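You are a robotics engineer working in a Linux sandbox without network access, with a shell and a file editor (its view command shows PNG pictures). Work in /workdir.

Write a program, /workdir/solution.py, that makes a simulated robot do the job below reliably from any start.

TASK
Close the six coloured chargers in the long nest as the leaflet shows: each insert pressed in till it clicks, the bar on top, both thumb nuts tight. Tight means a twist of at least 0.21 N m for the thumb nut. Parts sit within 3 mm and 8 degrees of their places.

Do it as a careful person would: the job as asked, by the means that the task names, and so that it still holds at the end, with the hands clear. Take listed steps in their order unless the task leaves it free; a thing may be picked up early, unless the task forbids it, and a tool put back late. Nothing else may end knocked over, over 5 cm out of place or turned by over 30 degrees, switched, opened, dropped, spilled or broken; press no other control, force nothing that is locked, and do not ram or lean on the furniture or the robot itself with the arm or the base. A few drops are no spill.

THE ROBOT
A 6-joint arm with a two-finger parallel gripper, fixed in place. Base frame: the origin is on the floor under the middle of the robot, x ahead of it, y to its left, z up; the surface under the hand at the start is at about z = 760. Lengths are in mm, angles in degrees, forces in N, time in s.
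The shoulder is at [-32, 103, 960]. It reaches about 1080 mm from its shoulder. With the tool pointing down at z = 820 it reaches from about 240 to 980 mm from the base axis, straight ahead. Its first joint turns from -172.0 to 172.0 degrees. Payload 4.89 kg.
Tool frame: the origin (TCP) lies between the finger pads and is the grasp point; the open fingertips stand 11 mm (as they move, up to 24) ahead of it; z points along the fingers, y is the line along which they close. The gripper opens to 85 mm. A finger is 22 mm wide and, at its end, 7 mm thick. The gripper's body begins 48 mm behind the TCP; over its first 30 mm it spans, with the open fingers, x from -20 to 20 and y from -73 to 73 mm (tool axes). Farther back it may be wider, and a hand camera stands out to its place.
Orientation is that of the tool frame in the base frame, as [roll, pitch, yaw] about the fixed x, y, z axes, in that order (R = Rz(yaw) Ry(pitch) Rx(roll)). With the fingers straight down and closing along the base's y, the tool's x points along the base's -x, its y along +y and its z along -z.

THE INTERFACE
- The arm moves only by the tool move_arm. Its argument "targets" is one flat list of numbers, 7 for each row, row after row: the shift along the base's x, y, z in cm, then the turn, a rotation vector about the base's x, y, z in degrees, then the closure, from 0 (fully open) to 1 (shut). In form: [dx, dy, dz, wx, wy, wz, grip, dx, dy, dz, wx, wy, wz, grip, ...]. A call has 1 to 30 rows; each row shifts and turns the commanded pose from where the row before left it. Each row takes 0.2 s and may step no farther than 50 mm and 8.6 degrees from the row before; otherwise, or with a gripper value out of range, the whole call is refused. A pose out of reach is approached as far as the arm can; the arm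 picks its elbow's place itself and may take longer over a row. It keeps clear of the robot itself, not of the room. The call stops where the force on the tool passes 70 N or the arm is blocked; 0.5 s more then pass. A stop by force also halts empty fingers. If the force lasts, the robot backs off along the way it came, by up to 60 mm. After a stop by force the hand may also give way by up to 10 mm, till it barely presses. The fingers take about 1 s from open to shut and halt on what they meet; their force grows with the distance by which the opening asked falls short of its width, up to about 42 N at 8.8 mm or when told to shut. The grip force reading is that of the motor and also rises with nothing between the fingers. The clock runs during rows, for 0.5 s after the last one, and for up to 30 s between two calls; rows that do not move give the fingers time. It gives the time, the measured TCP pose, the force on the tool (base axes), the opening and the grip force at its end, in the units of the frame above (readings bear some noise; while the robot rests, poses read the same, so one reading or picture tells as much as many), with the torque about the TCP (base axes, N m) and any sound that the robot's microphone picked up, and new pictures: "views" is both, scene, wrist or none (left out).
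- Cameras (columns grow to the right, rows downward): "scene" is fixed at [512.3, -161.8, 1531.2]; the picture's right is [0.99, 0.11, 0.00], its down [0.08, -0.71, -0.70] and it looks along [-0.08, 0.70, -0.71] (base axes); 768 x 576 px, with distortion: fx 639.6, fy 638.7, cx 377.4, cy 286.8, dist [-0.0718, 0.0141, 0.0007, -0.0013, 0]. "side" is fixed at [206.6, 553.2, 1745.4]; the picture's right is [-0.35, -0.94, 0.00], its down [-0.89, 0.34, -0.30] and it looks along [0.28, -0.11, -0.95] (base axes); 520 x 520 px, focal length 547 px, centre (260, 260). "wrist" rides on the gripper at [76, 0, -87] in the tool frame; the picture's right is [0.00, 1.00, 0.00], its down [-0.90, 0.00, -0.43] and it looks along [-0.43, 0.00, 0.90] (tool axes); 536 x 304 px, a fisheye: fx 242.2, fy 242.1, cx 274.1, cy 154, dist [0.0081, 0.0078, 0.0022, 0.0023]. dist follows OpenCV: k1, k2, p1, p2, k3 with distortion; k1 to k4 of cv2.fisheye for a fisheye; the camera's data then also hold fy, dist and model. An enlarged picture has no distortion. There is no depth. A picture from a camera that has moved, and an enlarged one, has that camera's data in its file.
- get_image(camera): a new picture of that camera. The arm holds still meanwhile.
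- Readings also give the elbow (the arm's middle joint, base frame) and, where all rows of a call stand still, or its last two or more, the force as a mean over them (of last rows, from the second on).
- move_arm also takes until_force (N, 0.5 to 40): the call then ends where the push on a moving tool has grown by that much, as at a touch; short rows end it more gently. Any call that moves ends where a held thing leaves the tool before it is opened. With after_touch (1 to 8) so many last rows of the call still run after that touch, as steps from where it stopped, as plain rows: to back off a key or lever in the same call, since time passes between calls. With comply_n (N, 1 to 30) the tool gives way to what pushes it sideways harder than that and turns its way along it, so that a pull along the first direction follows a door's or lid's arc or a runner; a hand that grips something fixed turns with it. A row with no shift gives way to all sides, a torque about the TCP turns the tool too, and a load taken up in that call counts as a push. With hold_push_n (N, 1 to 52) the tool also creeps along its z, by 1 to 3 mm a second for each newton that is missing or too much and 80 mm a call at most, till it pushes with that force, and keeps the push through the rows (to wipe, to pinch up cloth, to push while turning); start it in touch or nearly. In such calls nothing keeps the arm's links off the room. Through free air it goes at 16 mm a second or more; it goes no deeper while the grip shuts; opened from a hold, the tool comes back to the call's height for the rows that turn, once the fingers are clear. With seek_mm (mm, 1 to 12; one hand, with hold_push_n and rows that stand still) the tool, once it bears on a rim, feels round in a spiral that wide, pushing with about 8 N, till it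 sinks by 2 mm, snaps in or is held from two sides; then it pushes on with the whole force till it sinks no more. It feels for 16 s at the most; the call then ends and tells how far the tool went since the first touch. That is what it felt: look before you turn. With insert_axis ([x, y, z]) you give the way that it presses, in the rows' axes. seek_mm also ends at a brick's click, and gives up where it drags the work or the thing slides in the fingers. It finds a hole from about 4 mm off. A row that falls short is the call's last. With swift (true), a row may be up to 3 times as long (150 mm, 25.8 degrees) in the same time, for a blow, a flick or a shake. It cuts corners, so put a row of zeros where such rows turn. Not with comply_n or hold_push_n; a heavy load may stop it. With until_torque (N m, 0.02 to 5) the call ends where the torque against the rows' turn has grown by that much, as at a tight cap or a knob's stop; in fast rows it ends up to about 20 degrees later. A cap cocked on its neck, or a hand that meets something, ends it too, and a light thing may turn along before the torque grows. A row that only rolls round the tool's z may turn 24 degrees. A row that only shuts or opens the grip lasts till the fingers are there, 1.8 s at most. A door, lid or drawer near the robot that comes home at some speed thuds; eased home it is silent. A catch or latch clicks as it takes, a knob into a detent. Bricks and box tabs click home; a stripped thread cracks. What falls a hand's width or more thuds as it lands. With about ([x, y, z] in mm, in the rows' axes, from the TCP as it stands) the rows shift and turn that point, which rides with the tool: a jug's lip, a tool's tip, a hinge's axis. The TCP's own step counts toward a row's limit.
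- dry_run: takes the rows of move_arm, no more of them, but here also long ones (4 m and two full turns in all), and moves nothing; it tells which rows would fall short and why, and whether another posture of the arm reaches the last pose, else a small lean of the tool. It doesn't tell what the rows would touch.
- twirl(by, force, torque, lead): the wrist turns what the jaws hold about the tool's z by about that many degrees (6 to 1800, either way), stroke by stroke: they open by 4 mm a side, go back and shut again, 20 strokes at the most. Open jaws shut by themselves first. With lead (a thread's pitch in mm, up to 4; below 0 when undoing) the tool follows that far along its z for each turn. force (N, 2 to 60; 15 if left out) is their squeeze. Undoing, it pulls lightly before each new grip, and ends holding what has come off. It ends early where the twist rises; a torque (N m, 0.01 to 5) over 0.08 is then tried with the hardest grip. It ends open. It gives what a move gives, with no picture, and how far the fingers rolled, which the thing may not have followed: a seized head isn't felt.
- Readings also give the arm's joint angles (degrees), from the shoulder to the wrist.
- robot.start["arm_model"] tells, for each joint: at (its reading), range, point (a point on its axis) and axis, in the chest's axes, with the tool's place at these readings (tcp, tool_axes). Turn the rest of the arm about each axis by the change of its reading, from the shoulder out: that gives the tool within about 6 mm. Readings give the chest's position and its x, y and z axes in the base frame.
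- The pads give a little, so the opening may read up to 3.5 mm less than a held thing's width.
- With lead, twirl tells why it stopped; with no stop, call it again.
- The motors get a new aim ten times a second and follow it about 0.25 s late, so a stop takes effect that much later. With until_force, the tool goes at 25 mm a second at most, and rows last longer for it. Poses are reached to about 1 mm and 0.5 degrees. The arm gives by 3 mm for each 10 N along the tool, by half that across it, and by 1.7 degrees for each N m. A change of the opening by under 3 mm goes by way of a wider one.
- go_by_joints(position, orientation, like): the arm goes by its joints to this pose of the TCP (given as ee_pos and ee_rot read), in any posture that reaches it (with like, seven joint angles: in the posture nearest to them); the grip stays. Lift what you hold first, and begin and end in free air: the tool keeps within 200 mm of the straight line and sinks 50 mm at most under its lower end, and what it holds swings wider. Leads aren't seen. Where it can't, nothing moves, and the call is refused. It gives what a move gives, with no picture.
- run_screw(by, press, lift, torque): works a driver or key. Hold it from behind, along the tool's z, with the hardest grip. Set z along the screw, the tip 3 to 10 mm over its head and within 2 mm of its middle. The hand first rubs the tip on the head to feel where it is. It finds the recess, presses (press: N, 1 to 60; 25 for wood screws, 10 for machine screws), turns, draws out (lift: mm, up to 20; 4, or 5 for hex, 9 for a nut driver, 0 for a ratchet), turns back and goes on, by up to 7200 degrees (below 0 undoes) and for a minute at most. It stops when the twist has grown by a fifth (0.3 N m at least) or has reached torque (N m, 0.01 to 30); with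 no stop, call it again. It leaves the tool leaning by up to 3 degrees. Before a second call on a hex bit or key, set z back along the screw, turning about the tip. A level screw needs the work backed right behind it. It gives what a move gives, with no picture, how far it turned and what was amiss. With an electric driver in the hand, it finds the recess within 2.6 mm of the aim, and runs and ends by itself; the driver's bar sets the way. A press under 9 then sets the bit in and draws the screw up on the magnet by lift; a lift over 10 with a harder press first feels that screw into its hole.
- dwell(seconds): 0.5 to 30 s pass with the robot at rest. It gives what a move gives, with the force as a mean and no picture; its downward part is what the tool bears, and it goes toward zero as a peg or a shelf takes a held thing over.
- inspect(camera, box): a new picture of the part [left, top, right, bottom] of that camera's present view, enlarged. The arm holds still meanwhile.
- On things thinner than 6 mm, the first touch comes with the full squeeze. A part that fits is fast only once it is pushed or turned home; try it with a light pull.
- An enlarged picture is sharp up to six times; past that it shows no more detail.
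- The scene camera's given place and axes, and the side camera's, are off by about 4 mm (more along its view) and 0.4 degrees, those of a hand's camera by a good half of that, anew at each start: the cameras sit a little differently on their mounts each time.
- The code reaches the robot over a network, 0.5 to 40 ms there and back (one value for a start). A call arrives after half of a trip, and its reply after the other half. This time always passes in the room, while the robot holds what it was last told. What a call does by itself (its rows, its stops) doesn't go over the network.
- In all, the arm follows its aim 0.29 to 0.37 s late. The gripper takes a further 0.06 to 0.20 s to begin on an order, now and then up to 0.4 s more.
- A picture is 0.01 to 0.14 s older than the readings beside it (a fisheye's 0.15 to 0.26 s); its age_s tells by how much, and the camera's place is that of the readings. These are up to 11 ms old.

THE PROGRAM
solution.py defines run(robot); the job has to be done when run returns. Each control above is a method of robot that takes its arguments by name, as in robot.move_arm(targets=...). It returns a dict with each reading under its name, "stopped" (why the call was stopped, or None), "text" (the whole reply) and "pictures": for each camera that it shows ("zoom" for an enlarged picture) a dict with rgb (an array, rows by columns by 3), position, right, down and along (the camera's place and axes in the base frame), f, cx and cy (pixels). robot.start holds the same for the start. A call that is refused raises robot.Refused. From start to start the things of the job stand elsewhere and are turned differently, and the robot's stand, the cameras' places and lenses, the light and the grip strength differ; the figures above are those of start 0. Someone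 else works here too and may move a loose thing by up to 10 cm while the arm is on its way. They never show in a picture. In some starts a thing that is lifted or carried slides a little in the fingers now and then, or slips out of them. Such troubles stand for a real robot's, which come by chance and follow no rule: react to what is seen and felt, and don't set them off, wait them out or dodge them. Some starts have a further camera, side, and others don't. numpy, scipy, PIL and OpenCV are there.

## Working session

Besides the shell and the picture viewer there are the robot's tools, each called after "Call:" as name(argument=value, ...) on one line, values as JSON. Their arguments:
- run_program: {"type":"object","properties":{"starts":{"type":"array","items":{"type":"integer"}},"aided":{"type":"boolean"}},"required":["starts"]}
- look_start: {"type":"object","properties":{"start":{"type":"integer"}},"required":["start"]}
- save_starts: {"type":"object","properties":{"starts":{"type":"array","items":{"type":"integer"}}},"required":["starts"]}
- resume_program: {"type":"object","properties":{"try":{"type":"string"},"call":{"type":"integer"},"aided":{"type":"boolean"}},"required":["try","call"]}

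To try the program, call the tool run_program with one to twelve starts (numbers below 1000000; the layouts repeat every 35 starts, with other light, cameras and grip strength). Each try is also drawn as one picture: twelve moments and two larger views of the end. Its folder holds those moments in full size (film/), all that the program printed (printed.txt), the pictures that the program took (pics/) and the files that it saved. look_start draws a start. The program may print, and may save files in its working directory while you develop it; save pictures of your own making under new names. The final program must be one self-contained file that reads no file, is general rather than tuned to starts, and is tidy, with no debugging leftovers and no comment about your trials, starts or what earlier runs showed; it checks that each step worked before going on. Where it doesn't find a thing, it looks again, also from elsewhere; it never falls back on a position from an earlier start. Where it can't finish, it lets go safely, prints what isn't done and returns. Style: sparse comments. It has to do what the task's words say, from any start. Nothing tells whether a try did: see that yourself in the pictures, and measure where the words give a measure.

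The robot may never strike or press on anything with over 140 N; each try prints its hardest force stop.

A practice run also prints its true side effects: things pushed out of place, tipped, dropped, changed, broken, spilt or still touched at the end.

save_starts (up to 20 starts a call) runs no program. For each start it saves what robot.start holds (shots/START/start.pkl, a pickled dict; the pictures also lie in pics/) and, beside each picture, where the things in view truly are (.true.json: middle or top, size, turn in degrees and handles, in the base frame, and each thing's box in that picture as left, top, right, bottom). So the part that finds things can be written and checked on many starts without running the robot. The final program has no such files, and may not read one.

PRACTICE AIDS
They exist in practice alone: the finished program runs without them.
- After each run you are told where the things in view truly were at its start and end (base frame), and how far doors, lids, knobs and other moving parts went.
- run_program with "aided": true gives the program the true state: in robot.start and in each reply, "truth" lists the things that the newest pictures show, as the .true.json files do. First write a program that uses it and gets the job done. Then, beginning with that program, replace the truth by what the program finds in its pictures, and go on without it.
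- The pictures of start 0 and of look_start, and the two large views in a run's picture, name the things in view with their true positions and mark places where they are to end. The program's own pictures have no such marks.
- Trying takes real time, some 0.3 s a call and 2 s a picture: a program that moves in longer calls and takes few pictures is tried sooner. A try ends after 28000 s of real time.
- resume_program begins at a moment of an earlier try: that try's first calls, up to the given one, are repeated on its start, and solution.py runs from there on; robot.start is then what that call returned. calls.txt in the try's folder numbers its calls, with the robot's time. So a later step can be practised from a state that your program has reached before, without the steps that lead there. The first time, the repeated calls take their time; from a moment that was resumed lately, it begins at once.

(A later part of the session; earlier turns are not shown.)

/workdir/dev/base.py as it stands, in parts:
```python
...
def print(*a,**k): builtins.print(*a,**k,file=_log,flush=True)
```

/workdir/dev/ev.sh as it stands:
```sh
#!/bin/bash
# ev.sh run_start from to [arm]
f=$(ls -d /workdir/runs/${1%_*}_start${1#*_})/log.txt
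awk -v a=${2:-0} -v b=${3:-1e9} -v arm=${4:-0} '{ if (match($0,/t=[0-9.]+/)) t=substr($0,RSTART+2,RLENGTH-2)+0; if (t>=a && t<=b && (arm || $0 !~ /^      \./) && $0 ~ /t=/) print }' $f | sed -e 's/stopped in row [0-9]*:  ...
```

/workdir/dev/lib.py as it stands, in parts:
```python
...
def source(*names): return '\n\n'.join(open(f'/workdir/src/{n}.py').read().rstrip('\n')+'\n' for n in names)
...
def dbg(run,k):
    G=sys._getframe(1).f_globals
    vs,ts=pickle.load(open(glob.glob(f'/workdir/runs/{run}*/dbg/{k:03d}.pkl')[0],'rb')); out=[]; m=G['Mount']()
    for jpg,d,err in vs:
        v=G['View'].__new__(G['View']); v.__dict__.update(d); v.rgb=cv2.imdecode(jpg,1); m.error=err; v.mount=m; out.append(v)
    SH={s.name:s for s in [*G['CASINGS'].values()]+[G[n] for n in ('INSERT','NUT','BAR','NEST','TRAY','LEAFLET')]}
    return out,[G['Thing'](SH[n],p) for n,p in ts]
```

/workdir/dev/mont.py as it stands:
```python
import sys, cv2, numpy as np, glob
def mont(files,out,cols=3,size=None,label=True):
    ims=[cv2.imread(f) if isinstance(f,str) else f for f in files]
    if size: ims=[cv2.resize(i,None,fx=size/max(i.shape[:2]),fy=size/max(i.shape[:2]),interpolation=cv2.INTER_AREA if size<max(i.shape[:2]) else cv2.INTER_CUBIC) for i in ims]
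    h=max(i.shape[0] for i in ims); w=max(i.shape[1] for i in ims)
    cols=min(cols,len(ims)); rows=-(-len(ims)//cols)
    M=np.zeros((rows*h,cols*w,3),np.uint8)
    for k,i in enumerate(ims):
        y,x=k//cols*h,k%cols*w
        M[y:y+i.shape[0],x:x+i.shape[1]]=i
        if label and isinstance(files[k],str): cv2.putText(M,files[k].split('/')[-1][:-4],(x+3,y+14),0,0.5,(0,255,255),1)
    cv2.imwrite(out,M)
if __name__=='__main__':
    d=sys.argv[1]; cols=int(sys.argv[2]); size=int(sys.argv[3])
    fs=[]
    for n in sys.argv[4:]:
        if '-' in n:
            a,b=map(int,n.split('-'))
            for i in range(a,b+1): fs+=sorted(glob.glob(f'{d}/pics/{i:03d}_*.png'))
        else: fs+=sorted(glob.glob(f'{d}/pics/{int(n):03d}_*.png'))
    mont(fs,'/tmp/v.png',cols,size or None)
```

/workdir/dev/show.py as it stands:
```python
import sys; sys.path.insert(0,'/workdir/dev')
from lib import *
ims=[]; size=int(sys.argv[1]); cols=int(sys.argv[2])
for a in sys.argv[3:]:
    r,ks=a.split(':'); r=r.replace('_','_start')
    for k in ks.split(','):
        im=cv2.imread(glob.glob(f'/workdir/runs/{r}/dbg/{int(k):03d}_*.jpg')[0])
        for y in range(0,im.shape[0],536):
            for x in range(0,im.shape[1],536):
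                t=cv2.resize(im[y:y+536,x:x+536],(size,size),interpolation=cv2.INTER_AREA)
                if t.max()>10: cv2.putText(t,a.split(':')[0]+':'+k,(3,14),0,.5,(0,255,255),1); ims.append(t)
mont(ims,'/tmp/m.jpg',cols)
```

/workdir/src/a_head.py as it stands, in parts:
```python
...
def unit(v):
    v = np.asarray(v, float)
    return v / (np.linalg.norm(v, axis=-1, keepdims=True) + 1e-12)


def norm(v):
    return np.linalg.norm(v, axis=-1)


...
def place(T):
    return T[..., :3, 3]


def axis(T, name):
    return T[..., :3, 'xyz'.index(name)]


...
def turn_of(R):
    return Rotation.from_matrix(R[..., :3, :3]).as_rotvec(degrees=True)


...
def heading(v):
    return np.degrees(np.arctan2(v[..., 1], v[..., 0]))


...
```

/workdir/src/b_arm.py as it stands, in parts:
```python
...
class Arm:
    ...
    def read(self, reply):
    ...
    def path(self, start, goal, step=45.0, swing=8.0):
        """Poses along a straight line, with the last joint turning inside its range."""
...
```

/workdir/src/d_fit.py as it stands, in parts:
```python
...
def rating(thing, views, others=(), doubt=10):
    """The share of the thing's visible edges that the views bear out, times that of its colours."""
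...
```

```bash
cd /workdir; W=220 dev/ev.sh 022_18 | head -60;  W=220 dev/ev.sh 022_15 | head -8
```

```text
t=5 [001] fixtures 0.36 0.91
t=17 [002] nest [642.44 416.94 801.16] 0.97 [0.0, 1.0] [ 1.59 -1.13 -5.29] | truth closing nest [ -0.55 0.94 -25.34] yaw -40.0 tilt 0
t=33 [003] survey [('thumb nut', 0.8, ([-110., -33., 5.])), ('thumb nut', 0.4, ([162., -73., 6.])), ('thumb nut', 0.36, ([ 27., -74., 7.])), ('thumb nut', 0.3, ([189., 69., -20.])), ('thumb nut', 0.26, ([210., -65., -19.
t=47 [004] study bar 0.97 [800.36 629.33 790.24] 0.19 | truth clamp bar [-0.64 0.33 -1.76] yaw -45.0 tilt 0
t=47 TROUBLE no bar was found that can be taken
t=65 [005] survey [('thumb nut', 0.8, ([-110., -33., 6.])), ('thumb nut', 0.39, ([162., -73., 7.])), ('thumb nut', 0.34, ([ 26., -74., 7.])), ('thumb nut', 0.32, ([160., -56., 6.])), ('thumb nut', 0.27, ([190., 68., -20.
t=79 [006] study bar 0.97 [800.82 629.56 790.07] 0.33 | truth clamp bar [-0.18 0.56 -1.93] yaw -45.0 tilt 0
t=79 TROUBLE no bar was found that can be taken
t=115 [007] survey [('thumb nut', 0.82, ([-110., -33., 5.])), ('thumb nut', 0.39, ([162., -72., 7.])), ('thumb nut', 0.36, ([ 26., -74., 7.])), ('bar', 0.94, ([46., 66., 3.]))]
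t=136 [008] study bar 0.96 [801.25 629.77 789.76] 0.23 | truth clamp bar [ 0.25 0.77 -2.24] yaw -45.0 tilt 0
t=136 TROUBLE no bar was found that can be taken
t=172 [009] survey [('thumb nut', 0.82, ([-110., -33., 5.])), ('thumb nut', 0.39, ([161., -61., 7.])), ('thumb nut', 0.36, ([ 25., -74., 7.])), ('bar', 0.94, ([46., 66., 4.]))]
t=192 [010] study bar 0.96 [800.91 629.7 789.74] 0.25 | truth clamp bar [-0.09 0.7 -2.26] yaw -45.0 tilt 0
t=192 TROUBLE no bar was found that can be taken
t=228 [011] survey [('thumb nut', 0.83, ([-110., -33., 5.])), ('thumb nut', 0.39, ([158., -73., 6.])), ('thumb nut', 0.38, ([ 26., -74., 7.])), ('thumb nut', 0.33, ([ 24., -56., 7.])), ('bar', 0.94, ([46., 66., 4.]))]
t=248 [012] study bar 0.96 [800.92 629.67 789.67] 0.29 | truth clamp bar [-0.08 0.67 -2.33] yaw -45.0 tilt 0
t=248 TROUBLE no bar was found that can be taken
t=284 [013] survey [('thumb nut', 0.83, ([-110., -33., 5.])), ('thumb nut', 0.4, ([161., -73., 7.])), ('thumb nut', 0.36, ([ 26., -74., 7.])), ('thumb nut', 0.26, ([-99., 66., 7.])), ('bar', 0.94, ([46., 66., 4.]))]
t=307 [014] study bar 0.96 [800.82 629.69 789.96] 0.3 | truth clamp bar [-0.18 0.69 -2.04] yaw -45.0 tilt 0
t=307 TROUBLE no bar was found that can be taken
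t=344 [015] survey [('thumb nut', 0.81, ([-110., -33., 5.])), ('thumb nut', 0.4, ([161., -72., 7.])), ('thumb nut', 0.37, ([ 26., -74., 7.])), ('thumb nut', 0.25, ([-98., 66., 7.])), ('bar', 0.94, ([46., 66., 4.]))]
t=371 [016] study bar 0.97 [800.81 629.71 790.39] 0.23 | truth clamp bar [-0.19 0.71 -1.61] yaw -45.0 tilt 0
t=371 park 0 103.39 12.0 38.0 [725.79 619.65 799.94]
t=381 [017] last look 0.78 [0.38 0.1 0.57] | truth clamp bar [ 0.12 0.87 -1.04] yaw -45.0 tilt 0
t=385 gripped [ 0.29 -0.62 -0.14] 26.7
t=398 [018] study bar 0.96 [726.85 619.5 812.87] 0.34 | truth clamp bar [-0.15 1.5 -2.13] yaw -45.0 tilt 0
t=398 direct bar 0 10.1 0.34 0.0 38.0
t=402 [019] last look 0.97 [ 0.43 0.07 -0.45] | truth clamp bar [ 0.21 1.6 -2.58] yaw -45.0 tilt 0
t=406 gripped [-0.38 -0.65 -0.83] 26.1
t=414 [020] hold 0.1 [ 0. -0. 0.] [ 0. -0. -0.] | truth clamp bar [ 0.8 -0.84 -1.58] yaw 140.0 tilt 0
t=418 lowered (0, 0) 3 4.36 [ 0.28 -0.35]
t=420 lowered (0, 0) 8 -2.34 [ 0.48 -0.25]
t=424 [021] confirm 0.89 [('ba
t=435 [022] study thumb nut 0.5 [620.28 669.04 791.9 ] 0.45 | truth thumb nut [-0.72 0.04 -1.1 ] yaw -45.0 tilt 0
t=435 direct thumb nut 1 0 0.14 0.45 0.0 41.7
t=442 [023] last look 0.58 [ 2.31 -0.18 0.05] | truth thumb nut [ 1.54 -0.11 -1.05] yaw -45.0 tilt 0
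t=447 gripped [0.4 0.88 0.32] 29.8
t=450 [024] hold 0.88 [ 1.19 -1.36 -0.37] [-0.3 -1.25 -0.36] | truth thumb nut [ 0.99 -0.99 0.03] yaw -49.0 tilt 0
t=456 lowered (0, 0) 3 10.71 [ 0.41 -0.15]
t=456 SEEK time: 461.9 | ee_pos: [536.3, 510.2, 876.9] | ee_rot: [179.8, -1.2, -130.2] | contact_force: [0.6, 1.2, 1.3] | mean force: [0.21, 0.47, 3.74] | moment: [0.04, 0.01, 0.04] | width: 29.8 | finger_force: 30.1 | j
t=462 seek stopped in row 2: it sank and bears again, or is held from two sides; the commanded pose is now the measured one
t=533 twirl 5.73 time: 533.3
t=597 twirl 2.83 time: 596.9
t=631 twirl 2.93 time: 631.3
t=635 [025] confirm 0.84 [('ba
t=645 [026] study thumb nut 0.25 [786.2 448.08 794.63] 1.59 | truth yellow casing [-2.8 -5.92 1.63] yaw 45.0 tilt 0
t=652 [027] study thumb nut 0.24 [688.4 540.4 795.74] 35.81 | truth yellow casing [ -3.6 -11.6 2.74] yaw 45.0 tilt 0
t=658 [028] study thumb nut 0.0 [700.35 728.57 792.84] 1.06 | truth ins [-5.65 97.57 3.84] yaw 45.0 tilt 0
t=658 TROUBLE no thumb nut was found that can be taken
t=678 [029] survey [('thumb nut', 0.41, ([162., -73., 6.])), ('thumb nut', 0.35, ([ 22., -62., 7.])), ('thumb nut', 0.32, ([159., -56., 6.])), ('thumb nut', 0.28, ([210., -65., -19.]))]
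t=691 [030] study thumb nut 0.26 [693.35 559.61 793.24] 16.39 | truth yellow casing [1.35 7.61 0.24] yaw 45.0 tilt 0
t=698 [031] study thumb nut 0.26 [792.65 466.71 796.27] 37.74 | truth yellow casing [ 3.65 12.71 3.27] yaw 45.0 tilt 0
t=714 [032] study thumb nut 0.15 [825.87 426.16 771.37] 37.13 | truth thumb nut [ -1.13 0.16 -24.63] yaw -132.0 tilt 0
t=720 [033] study thumb nut 0.26 [785.62 442.58 795.6 ] 37.3 | truth yellow casing [ -3.38 -11.42 2.6 ] yaw 45.0 tilt 0
t=720 TROUBLE no thumb nut was found that can be taken
t=758 [034] survey [('thumb nut', 0.39, ([161., -73., 7.])), ('thumb nut', 0.35, ([ 26., -75., 7.]))]
t=778 [035] study thumb nut 0.25 [689.8 543.47 795. ] 19.86 | truth yellow casing [-2.2 -8.53 2. ] yaw 45.0 tilt 0
t=784 [036] study thumb nut 0.25 [785.67 442.9 796.29] 36.35 | truth yellow casing [ -3.33 -11.1 3.29] yaw 45.0 tilt 0
t=784 TROUBLE no thumb nut was found that can be taken
t=822 [037] survey [('thumb nut', 0.41, ([160., -73., 7.])), ('thumb nut', 0.34, ([ 22., -62., 6.]))]
t=4 [001] fixtures 0.42 0.93
t=21 [002] nest [588.13 445.1 800.61] 0.97 [0.0, 1.0] [-0.15 -0.22 -1.99] | truth closing nest [ 0.12 0.11 -25.89] yaw -50.0 tilt 0
t=38 [003] survey [('thumb nut', 0.89, ([158., 3., 7.])), ('thumb nut', 0.83, ([-156., -33., 5.])), ('thumb nut', 0.36, ([ 101., -114., -20.])), ('thumb nut', 0.34, ([-20., -74., 6.])), ('thumb nut', 0.3, ([-26., -56., 6
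t=53 [004] study bar 0.98 [730.72 699.76 789.16] 0.35 | truth clamp bar [ 0.72 0.76 -2.84] yaw -45.0 tilt 0
t=53 TROUBLE no bar was found that can be taken
t=71 [005] survey [('thumb nut', 0.88, ([158., 3., 7.])), ('thumb nut', 0.85, ([-156., -33., 5.])), ('thumb nut', 0.36, ([-20., -74., 6.])), ('thumb nut', 0.34, ([ 100., -114., -20.])), ('thumb nut', 0.34, ([-25., -57., 
t=86 [006] study bar 0.98 [730.75 699.65 789.31] 0.29 | truth clamp bar [ 0.75 0.65 -2.69] yaw -45.0 tilt 0
t=86 TROUBLE no bar was found that can be taken
```

```bash
cd /workdir; python3 dev/show.py 500 3 022_18:1,3,20,23
```

```text
(no output)
```

View /tmp/m.jpg

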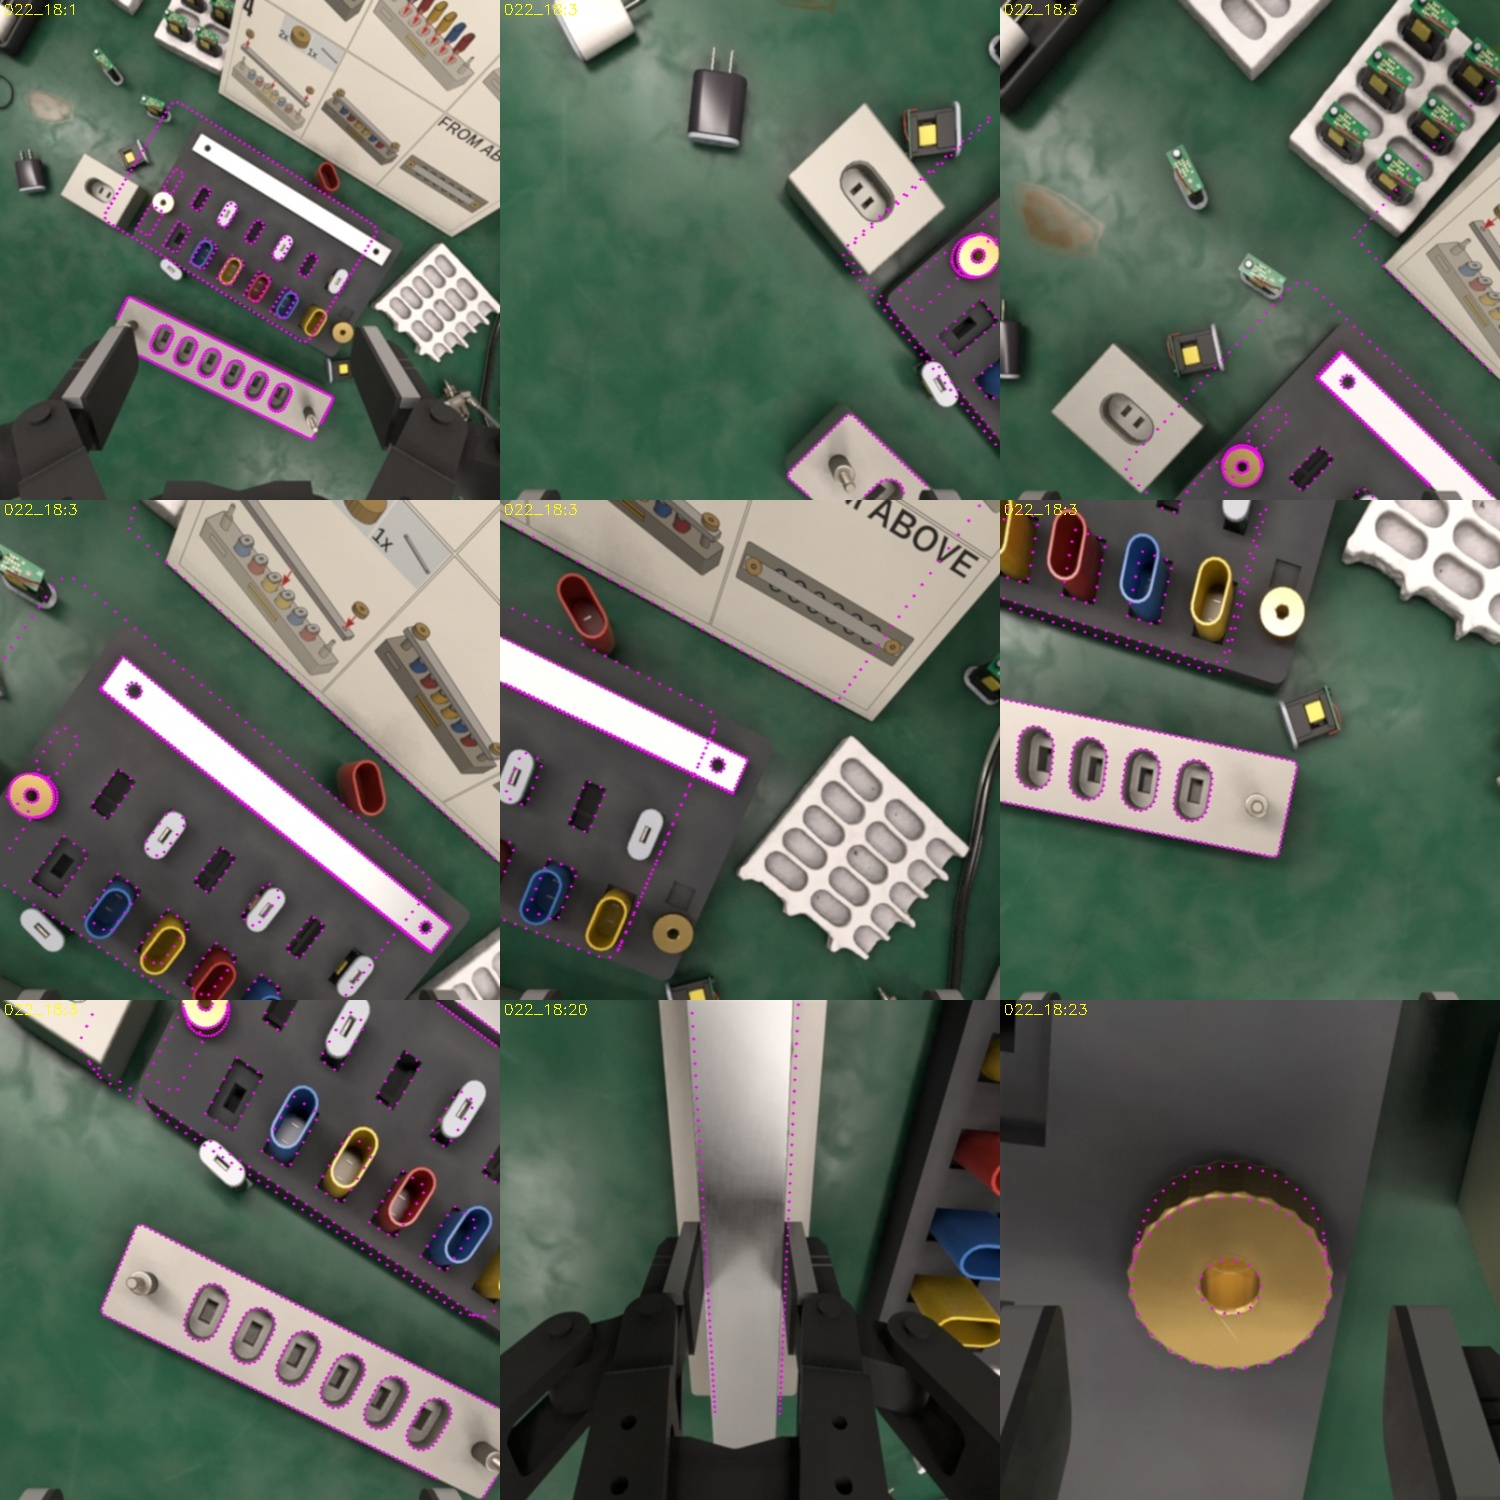

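```bash
cd /workdir; cat > /tmp/m1.py <<'E'
import sys,re,time; sys.path.insert(0,'/workdir/dev')
from lib import *
def note(*a,**k): pass
exec(source('a_head','b_arm','c_view','d_fit','e_find','f_space','g_grasp'))
for r in ['020_start0','020_start1','020_start3','020_start5','022_start0','022_start5','022_start7','022_start15','022_start18']:
    L=open(f'/workdir/runs/{r}/log.txt').read()
    k=int(re.search(r'\[(\d+)\] nest ',L)[1]); vs,ts=dbg(r,k); nest=ts[0]
    print(r,'mount',place(vs[0].mount.error),turn_of(vs[0].mount.error),'nest',place(nest.pose),'r %.2f'%rating(nest,vs))
    print('   heading of picture down',[round(heading(axis(v.camera,'y'))) for v in vs],'dir',[unit(place(v.camera)-place(nest.pose))[:2] for v in vs], [round(rating(nest,[v]),2) for v in vs])
    ys=[float(m.split()[1]) for m in re.findall(r'\] hold \S+ (?:\d+ )?\[(.*?)\]',L)]; print('   hold y',np.round(ys[:12],2))
    ll=[np.array(m.split(),float) for m in re.findall(r'last look \S+ \[(.*?)\]',L)]; print('   last look',norm(np.array(ll)) if ll else '')
E
python3 /tmp/m1.py; W=250 dev/ev.sh 022_18 0 20 1 | cut -c1-120
```

```text
020_start0 mount [-1.4  -0.64  1.91] [ 0.01 -0.18  0.01] nest [338.02 482.49 800.92] r 0.96
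   heading of picture down [-80, -109, 25, 43] dir [array([0.41, 0.29]), array([ 0.04, -0.49]), array([-0.41, -0.28]), array([-0.04,  0.5 ])] [np.float64(0.94), np.float64(0.96), np.float64(0.95), np.float64(0.94)]
   hold y [-0.11 -0.16  0.02 -0.07 -0.19 -0.09  0.05  0.05  0.01  0.09 -0.17 -0.09]
   last look [0.18 0.04 0.17 0.15 0.12 0.18 0.05 0.02 0.08 0.04 0.15 0.05 0.04 0.09 0.49 0.12 0.07 0.25]
020_start1 mount [ 2.08  1.65 -0.02] [-0.14  0.18 -0.02] nest [491.91 376.51 801.15] r 0.96
   heading of picture down [-97, -127, 4, 25] dir [array([0.47, 0.15]), array([-0.12, -0.5 ]), array([-0.48, -0.15]), array([0.09, 0.5 ])] [np.float64(0.94), np.float64(0.95), np.float64(0.94), np.float64(0.94)]
   hold y [0.07 0.09 0.19 0.32 0.25 0.32 0.23 0.19 0.02 0.1  0.08 0.1 ]
   last look [0.22 0.11 0.07 0.05 0.11 0.07 0.04 0.04 0.02 0.08 0.08 0.38 0.13 0.7  0.05]
020_start3 mount [-1.4   0.52  0.9 ] [-0.1   0.06  0.16] nest [426.28 535.32 800.75] r 0.97
   heading of picture down [-87, 12, 34, -78] dir [array([0.47, 0.14]), array([-0.12, -0.49]), array([-0.48, -0.15]), array([0.11, 0.48])] [np.float64(0.95), np.float64(0.96), np.float64(0.96), np.float64(0.95)]
   hold y [ 0.29  0.06  0.18  0.13  0.26  0.32  0.13 -0.09 -0.25 -0.35 -0.3  -0.26]
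   last look [0.41 0.7  0.1  0.12 0.03 0.16 0.07 0.09 0.58 0.09 0.04 0.09 0.7  0.2  0.3  0.38 0.1  0.34]
020_start5 mount [ 0.25  1.35 -1.84] [ 0.02 -0.06  0.02] nest [488.18 420.57 801.01] r 0.97
   heading of picture down [-96, -119, 16, -87] dir [array([0.49, 0.12]), array([-0.15, -0.48]), array([-0.48, -0.11]), array([0.15, 0.48])] [np.float64(0.95), np.float64(0.96), np.float64(0.95), np.float64(0.96)]
   hold y [-0.12 -0.28 -0.17 -0.25 -0.2  -0.17 -0.04 -0.01 -0.15  0.01 -0.1   0.  ]
   last look [0.01 0.04 0.35 0.07 0.05 0.32 0.08 0.1  0.03 0.27 0.44 0.11 0.57 0.35 0.35 0.81 0.31 0.08]
022_start0 mount [-1.48 -0.65  2.04] [ 0.01 -0.17 -0.01] nest [338.02 482.48 800.84] r 0.96
   heading of picture down [-80, -109, 25, 43] dir [array([0.41, 0.29]), array([ 0.03, -0.49]), array([-0.41, -0.28]), array([-0.04,  0.5 ])] [np.float64(0.94), np.float64(0.96), np.float64(0.95), np.float64(0.94)]
   hold y [ 0.   -0.09 -0.2  -0.02]
   last look [0.62 0.12 0.05]
022_start5 mount [ 0.18  1.42 -1.89] [ 0.02 -0.05  0.02] nest [488.2  420.53 801.09] r 0.97
   heading of picture down [-96, -119, 16, -86] dir [array([0.49, 0.12]), array([-0.15, -0.48]), array([-0.49, -0.11]), array([0.15, 0.48])] [np.float64(0.95), np.float64(0.95), np.float64(0.95), np.float64(0.96)]
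   hold y [-0.05 -0.06 -0.29 -0.67]
   last look [0.46 0.11 0.16]
022_start7 mount [-1.51  0.31 -0.96] [-0.06  0.11 -0.26] nest [417.65 546.46 800.2 ] r 0.97
   heading of picture down [167, 90, 75, 176] dir [array([0.48, 0.12]), array([-0.14, -0.48]), array([-0.48, -0.11]), array([0.14, 0.49])] [np.float64(0.95), np.float64(0.96), np.float64(0.96), np.float64(0.95)]
   hold y [0.06 0.19 0.1 ]
   last look [0.47 0.22 0.04]
022_start15 mount [-0.15 -0.22 -1.99] [ 0.08  0.01 -0.13] nest [588.13 445.1  800.61] r 0.97
   heading of picture down [-99, -118, 13, -90] dir [array([0.49, 0.09]), array([-0.17, -0.47]), array([-0.49, -0.09]), array([0.17, 0.47])] [np.float64(0.95), np.float64(0.95), np.float64(0.95), np.float64(0.96)]
   hold y []
   last look 
022_start18 mount [ 1.59 -1.13 -5.29] [ 0.01  0.08 -0.1 ] nest [642.44 416.94 801.16] r 0.96
   heading of picture down [-100, -124, -111, -91] dir [array([0.47, 0.18]), array([-0.09, -0.49]), array([-0.47, -0.17]), array([0.1, 0.5])] [np.float64(0.95), np.float64(0.95), np.float64(0.95), np.float64(0.95)]
   hold y [-0.   -1.36]
   last look [0.69 0.63 2.32]
 . t=0.0 [510.7, 305.6, 1046.8] [-180.0, 0.0, -180.0] err None F [0.4, 0.7, -0.7] w 84.9 
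 . t=5.0 [710.1, 521.2, 1145.8] [179.9, -23.1, 76.2] err [-0.7 -0.8 0.8] F [0.9, 0.4, -0.6] w 84.9 
t=5 [001] fixtures 0.36 0.91
 . t=8.2 [730.5, 379.7, 975.4] [-169.1, 12.7, 74.2] err [-1. -0.4 -1. ] F [-0.4, -0.5, -0.1] w 84.9 
 . t=11.4 [616.8, 272.0, 927.3] [176.6, -37.7, 57.1] err [ 0.2 -0.2 -0.8] F [-1.0, -0.1, -0.7] w 84.9 
 . t=13.6 [522.0, 356.3, 927.7] [169.5, -36.3, 73.0] err [ 0.8 -0.4 -1.7] F [-0.6, 0.3, -0.1] w 84.9 
 . t=16.8 [632.1, 469.5, 975.4] [-166.1, 11.2, 81.4] err [0.2 0.5 0.5] F [-0.4, -0.8, -0.3] w 84.9 
t=17 [002] nest [642.44 416.94 801.16] 0.97 [0.0, 1.0] [ 1.59 -1.13 -5.29] | truth closing nest [ -0.55 0.94 -25.34] yaw
 . t=20.0 [460.1, 582.5, 1079.3] [180.0, -12.1, 92.9] err [ 0. 0.2 -0.6] F [-1.3, -1.1, 0.0] w 84.9 
```

```bash
cd /workdir && ls && wc -l src/* && cat dev/build.py && cat /tmp/ed.py && cat src/a_head.py src/b_arm.py
```

```text
dev
pics
runs
shots
solution.py
src
start0
  100 src/a_head.py
  130 src/b_arm.py
  301 src/c_view.py
  190 src/d_fit.py
  109 src/e_find.py
   82 src/f_space.py
  162 src/g_grasp.py
  154 src/h_cell.py
  333 src/i_job.py
 1561 total
import ast, glob, sys
files = sorted(glob.glob('/workdir/src/*.py'))
parts = [open(f).read().strip('\n') + '\n' for f in files]
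if sys.argv[1:] == ['final']:
    text = '\n\n'.join(parts); lines = text.split('\n'); drop = set()
    for node in ast.walk(ast.parse(text)):
        if isinstance(node, ast.Expr) and isinstance(node.value, ast.Call) and getattr(node.value.func, 'id', '') == 'note':
            drop |= set(range(node.lineno - 1, node.end_lineno))
    text = '\n'.join(l for k, l in enumerate(lines) if k not in drop)
else:
    parts.insert(1, open('/workdir/dev/note.py').read())
    text = '\n\n'.join(parts + [open(f'/workdir/dev/{n}.py').read() for n in sys.argv[1:]])
compile(text, 'solution.py', 'exec'); open('/workdir/solution.py', 'w').write(text); print(len(text.split('\n')), 'lines')

def sub(p,old,new,count=1):
    p='/workdir/src/'+p+'.py'; s=open(p).read(); assert old in s,(p,old); open(p,'w').write(s.replace(old,new) if count==0 else s.replace(old,new,count))
def between(p,a,b,new):
    p='/workdir/src/'+p+'.py'; s=open(p).read(); i=s.index(a); j=s.index(b,i) if b else len(s); open(p,'w').write(s[:i]+new+s[j:])
"""Close six chargers in the long nest: casings, inserts, clamp bar, thumb nuts."""
import copy

import cv2
import numpy as np
from scipy import ndimage
from scipy.spatial.transform import Rotation

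BENCH = 760.0
X, Y, UP = np.eye(3)
UPRIGHT = np.eye(4)


class Trouble(Exception):
    """A step did not work."""


def first(items):
    return items[0]


def unit(v):
    v = np.asarray(v, float)
    return v / (np.linalg.norm(v, axis=-1, keepdims=True) + 1e-12)


def norm(v):
    return np.linalg.norm(v, axis=-1)


def dot(a, b):
    return np.sum(a * b, axis=-1)


def frame(at=(0, 0, 0), turn=(0, 0, 0)):
    """Poses from places and rotation vectors in degrees."""
    at, turn = np.broadcast_arrays(np.asarray(at, float), np.asarray(turn, float))
    T = np.zeros(at.shape[:-1] + (4, 4))
    T[..., :3, :3] = Rotation.from_rotvec(np.radians(turn.reshape(-1, 3))).as_matrix().reshape(T[..., :3, :3].shape)
    T[..., :3, 3] = at
    T[..., 3, 3] = 1
    return T


def shift(x=0.0, y=0.0, z=0.0):
    return frame(np.stack(np.broadcast_arrays(x, y, z), -1))


def rot(axis, degrees):
    return frame(turn=np.multiply.outer(degrees, np.eye(3)['xyz'.index(axis)]))


def inv(T):
    return np.linalg.inv(T)


def place(T):
    return T[..., :3, 3]


def axis(T, name):
    return T[..., :3, 'xyz'.index(name)]


def apply(T, points):
    return points @ np.swapaxes(T[..., :3, :3], -1, -2) + (place(T)[..., None, :] if np.ndim(points) > 1 else place(T))


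def turn_of(R):
    return Rotation.from_matrix(R[..., :3, :3]).as_rotvec(degrees=True)


def angle(a, b):
    return np.degrees(np.arccos(np.clip(dot(unit(a), unit(b)), -1, 1)))


def heading(v):
    return np.degrees(np.arctan2(v[..., 1], v[..., 0]))


def raised(T, height):
    return shift(z=height) @ T


def about(point, turn):
    return frame(point, turn) @ frame(-np.asarray(point, float))


def flat(x, y, z, yaw):
    return shift(x, y, z) @ rot('z', yaw)


def span(limit, step):
    return np.arange(-limit, limit + step / 2, step)


def grid(*ranges):
    return np.stack(np.meshgrid(*ranges, indexing='ij'), -1).reshape(-1, len(ranges)).astype(float)


# ---------------------------------------------------------------- arm

TOOL_DOWN = rot('y', 180)
MAX_OPENING = 85.0


def tip_ahead(opening):
    """How far the fingertips stand ahead of the TCP."""
    return np.sqrt(57.5 ** 2 - (opening / 2 - 5.5) ** 2) - 33.0


class Arm:
    def __init__(self, robot):
        self.robot = robot
        self.closure = 0.0
        self.sounds = []
        self.read(robot.start)
        self.aim, self.checks = self.pose.copy(), 0
        model = robot.start['arm_model']
        points = np.array(model['point']) + robot.start['chest position']
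        side = unit(model['axis'][1])
        in_plane = points - np.outer(points @ side, side)
        self.base = points[0]
        self.upper, self.fore = norm(in_plane[3] - in_plane[1]), norm(in_plane[4] - in_plane[3])
        self.offset = (points[5] - points[0]) @ side
        self.knuckle = abs((points[6] - points[5]) @ unit(model['axis'][5]))
        self.hand = norm(np.cross(np.array(model['tcp']) - model['point'][5], unit(model['axis'][5])))

    def read(self, reply):
        note(reply=reply, aim=getattr(self, 'aim', None))
        self.pose = frame(reply['ee_pos'])
        self.pose[:3, :3] = Rotation.from_euler('xyz', reply['ee_rot'], degrees=True).as_matrix()
        self.opening = reply['width']
        if reply.get('heard'):
            self.sounds.append(str(reply['heard']))
        return reply

    def reset_aim(self):
        self.aim, self.checks = self.pose.copy(), 0

    def wrist(self, at, along):
        """The centres of the three wrist joints, from the tool inwards, and the second one's axis."""
        centre = at - self.hand * along
        out = centre - self.base
        bearing = np.arctan2(out[..., 1], out[..., 0]) - np.arcsin(self.offset / np.maximum(norm(out[..., :2]), 140))
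        side = np.stack([-np.sin(bearing), np.cos(bearing), 0 * bearing], -1)
        link = unit(np.cross(along, side))
        return np.stack([centre, centre - self.knuckle * link, centre - self.knuckle * link - self.offset * side], -2), link

    def posture(self, T):
        """How far the arm is short of its full stretch, and the last joint's angle."""
        centres, link = self.wrist(place(T), axis(T, 'z'))
        back = -axis(T, 'x')
        return (self.upper + self.fore - norm(centres[..., 2, :] - self.base),
                np.degrees(np.arctan2(dot(np.cross(link, back), axis(T, 'z')), dot(link, back))))

    def reaches(self, T, margin=3.0):
        """Whether the pose is in reach without the upper arm leaning back at the robot's body."""
        slack, roll = self.posture(T)
        out = self.wrist(place(T), axis(T, 'z'))[0][..., 2, :] - self.base
        bend = (self.upper ** 2 + dot(out, out) - self.fore ** 2) / (2 * self.upper * norm(out))
        return (slack > margin) & (np.degrees(np.arccos(np.clip(bend, -1, 1))) < angle(out, UP) + 8) & (np.abs(roll) < 168)

    def eased(self, T):
        """The pose, leaned towards the base as far as it takes to reach it."""
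        across = unit(np.cross(place(T) - self.base, UP))
        poses = frame(place(T), np.outer(np.arange(0, 45, 0.25), across)) @ frame(-place(T)) @ T
        return poses[np.argmax(self.posture(poses)[0] > 3)]

    def pose_at(self, at, along, roll):
        link = self.wrist(at, along)[1]
        roll = np.radians(roll)[..., None]
        x = -(np.cos(roll) * link + np.sin(roll) * np.cross(along, link))
        T = frame(at)
        T[..., :3, :3] = np.stack(np.broadcast_arrays(x, np.cross(along, x), along), -1)
        return T

    def path(self, start, goal, step=45.0, swing=8.0):
        """Poses along a straight line, with the last joint turning inside its range."""
        rolls = self.posture(np.stack([start, goal]))[1]
        count = max(1, int(np.ceil(norm(place(goal) - place(start)) / step)))
        while True:
            s = np.linspace(0, 1, count + 1)[:, None]
            poses = self.pose_at(place(start) * (1 - s) + place(goal) * s,
                                 unit(axis(start, 'z') * (1 - s) + axis(goal, 'z') * s),
                                 rolls[0] + (rolls[1] - rolls[0]) * s[:, 0])
            if norm(turn_of(poses[1:] @ inv(poses[:-1]))).max() <= swing:
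                return list(poses[1:])
            count += 1

    def send(self, poses, **options):
        """Runs through the poses; returns why it stopped, if it did."""
        for start in range(0, len(poses), 30):
            rows = []
            for T in poses[start:start + 30]:
                # The controller rounds each row, so the aim is kept by the rounded rows.
                move, turn = (place(T) - place(self.aim)).round(1), turn_of(T @ inv(self.aim)).round(1)
                self.aim = frame(move) @ about(place(self.aim), turn) @ self.aim
                rows += [*move / 10, *turn, self.closure]
            reply = self.read(self.robot.move_arm(targets=[float(v) for v in rows], **options))
            stopped = reply['stopped'] or ('out of reach' if 'out of reach' in reply['text'] else None)
            if stopped:
                self.reset_aim()
                return stopped
        return None

    def move(self, *goals, step=45.0, rest=0, **options):
        poses = [self.aim]
        for goal in goals:
            poses += self.path(poses[-1], goal, step)
        return self.send(poses[1:] + poses[-1:] * rest, **options)

    def feel(self, goal, force, step=3.0):
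        """Moves slowly until a touch; returns whether there was one."""
        line, checks = np.array([self.aim] + self.path(self.aim, goal, 0.2)), self.checks
        stopped = self.move(goal, step=step, until_force=force)
        if not stopped:
            # Slow moves leave little friction error, so they show where the controller's aim is.
            self.checks += 1
            self.aim = frame((place(self.pose) - place(self.aim)) / (self.checks * np.array([1, 1, 0]) + 1.8)) @ self.aim
        elif "row's line" in stopped:
            self.aim, self.checks = line[norm(place(line) - place(self.pose)).argmin()], checks
        return bool(stopped)

    def ask(self, opening):
        self.closure = float(np.clip(1 - opening / MAX_OPENING, 0, 1))

    def grip(self, opening):
        self.ask(opening)
        self.send([self.aim])
```

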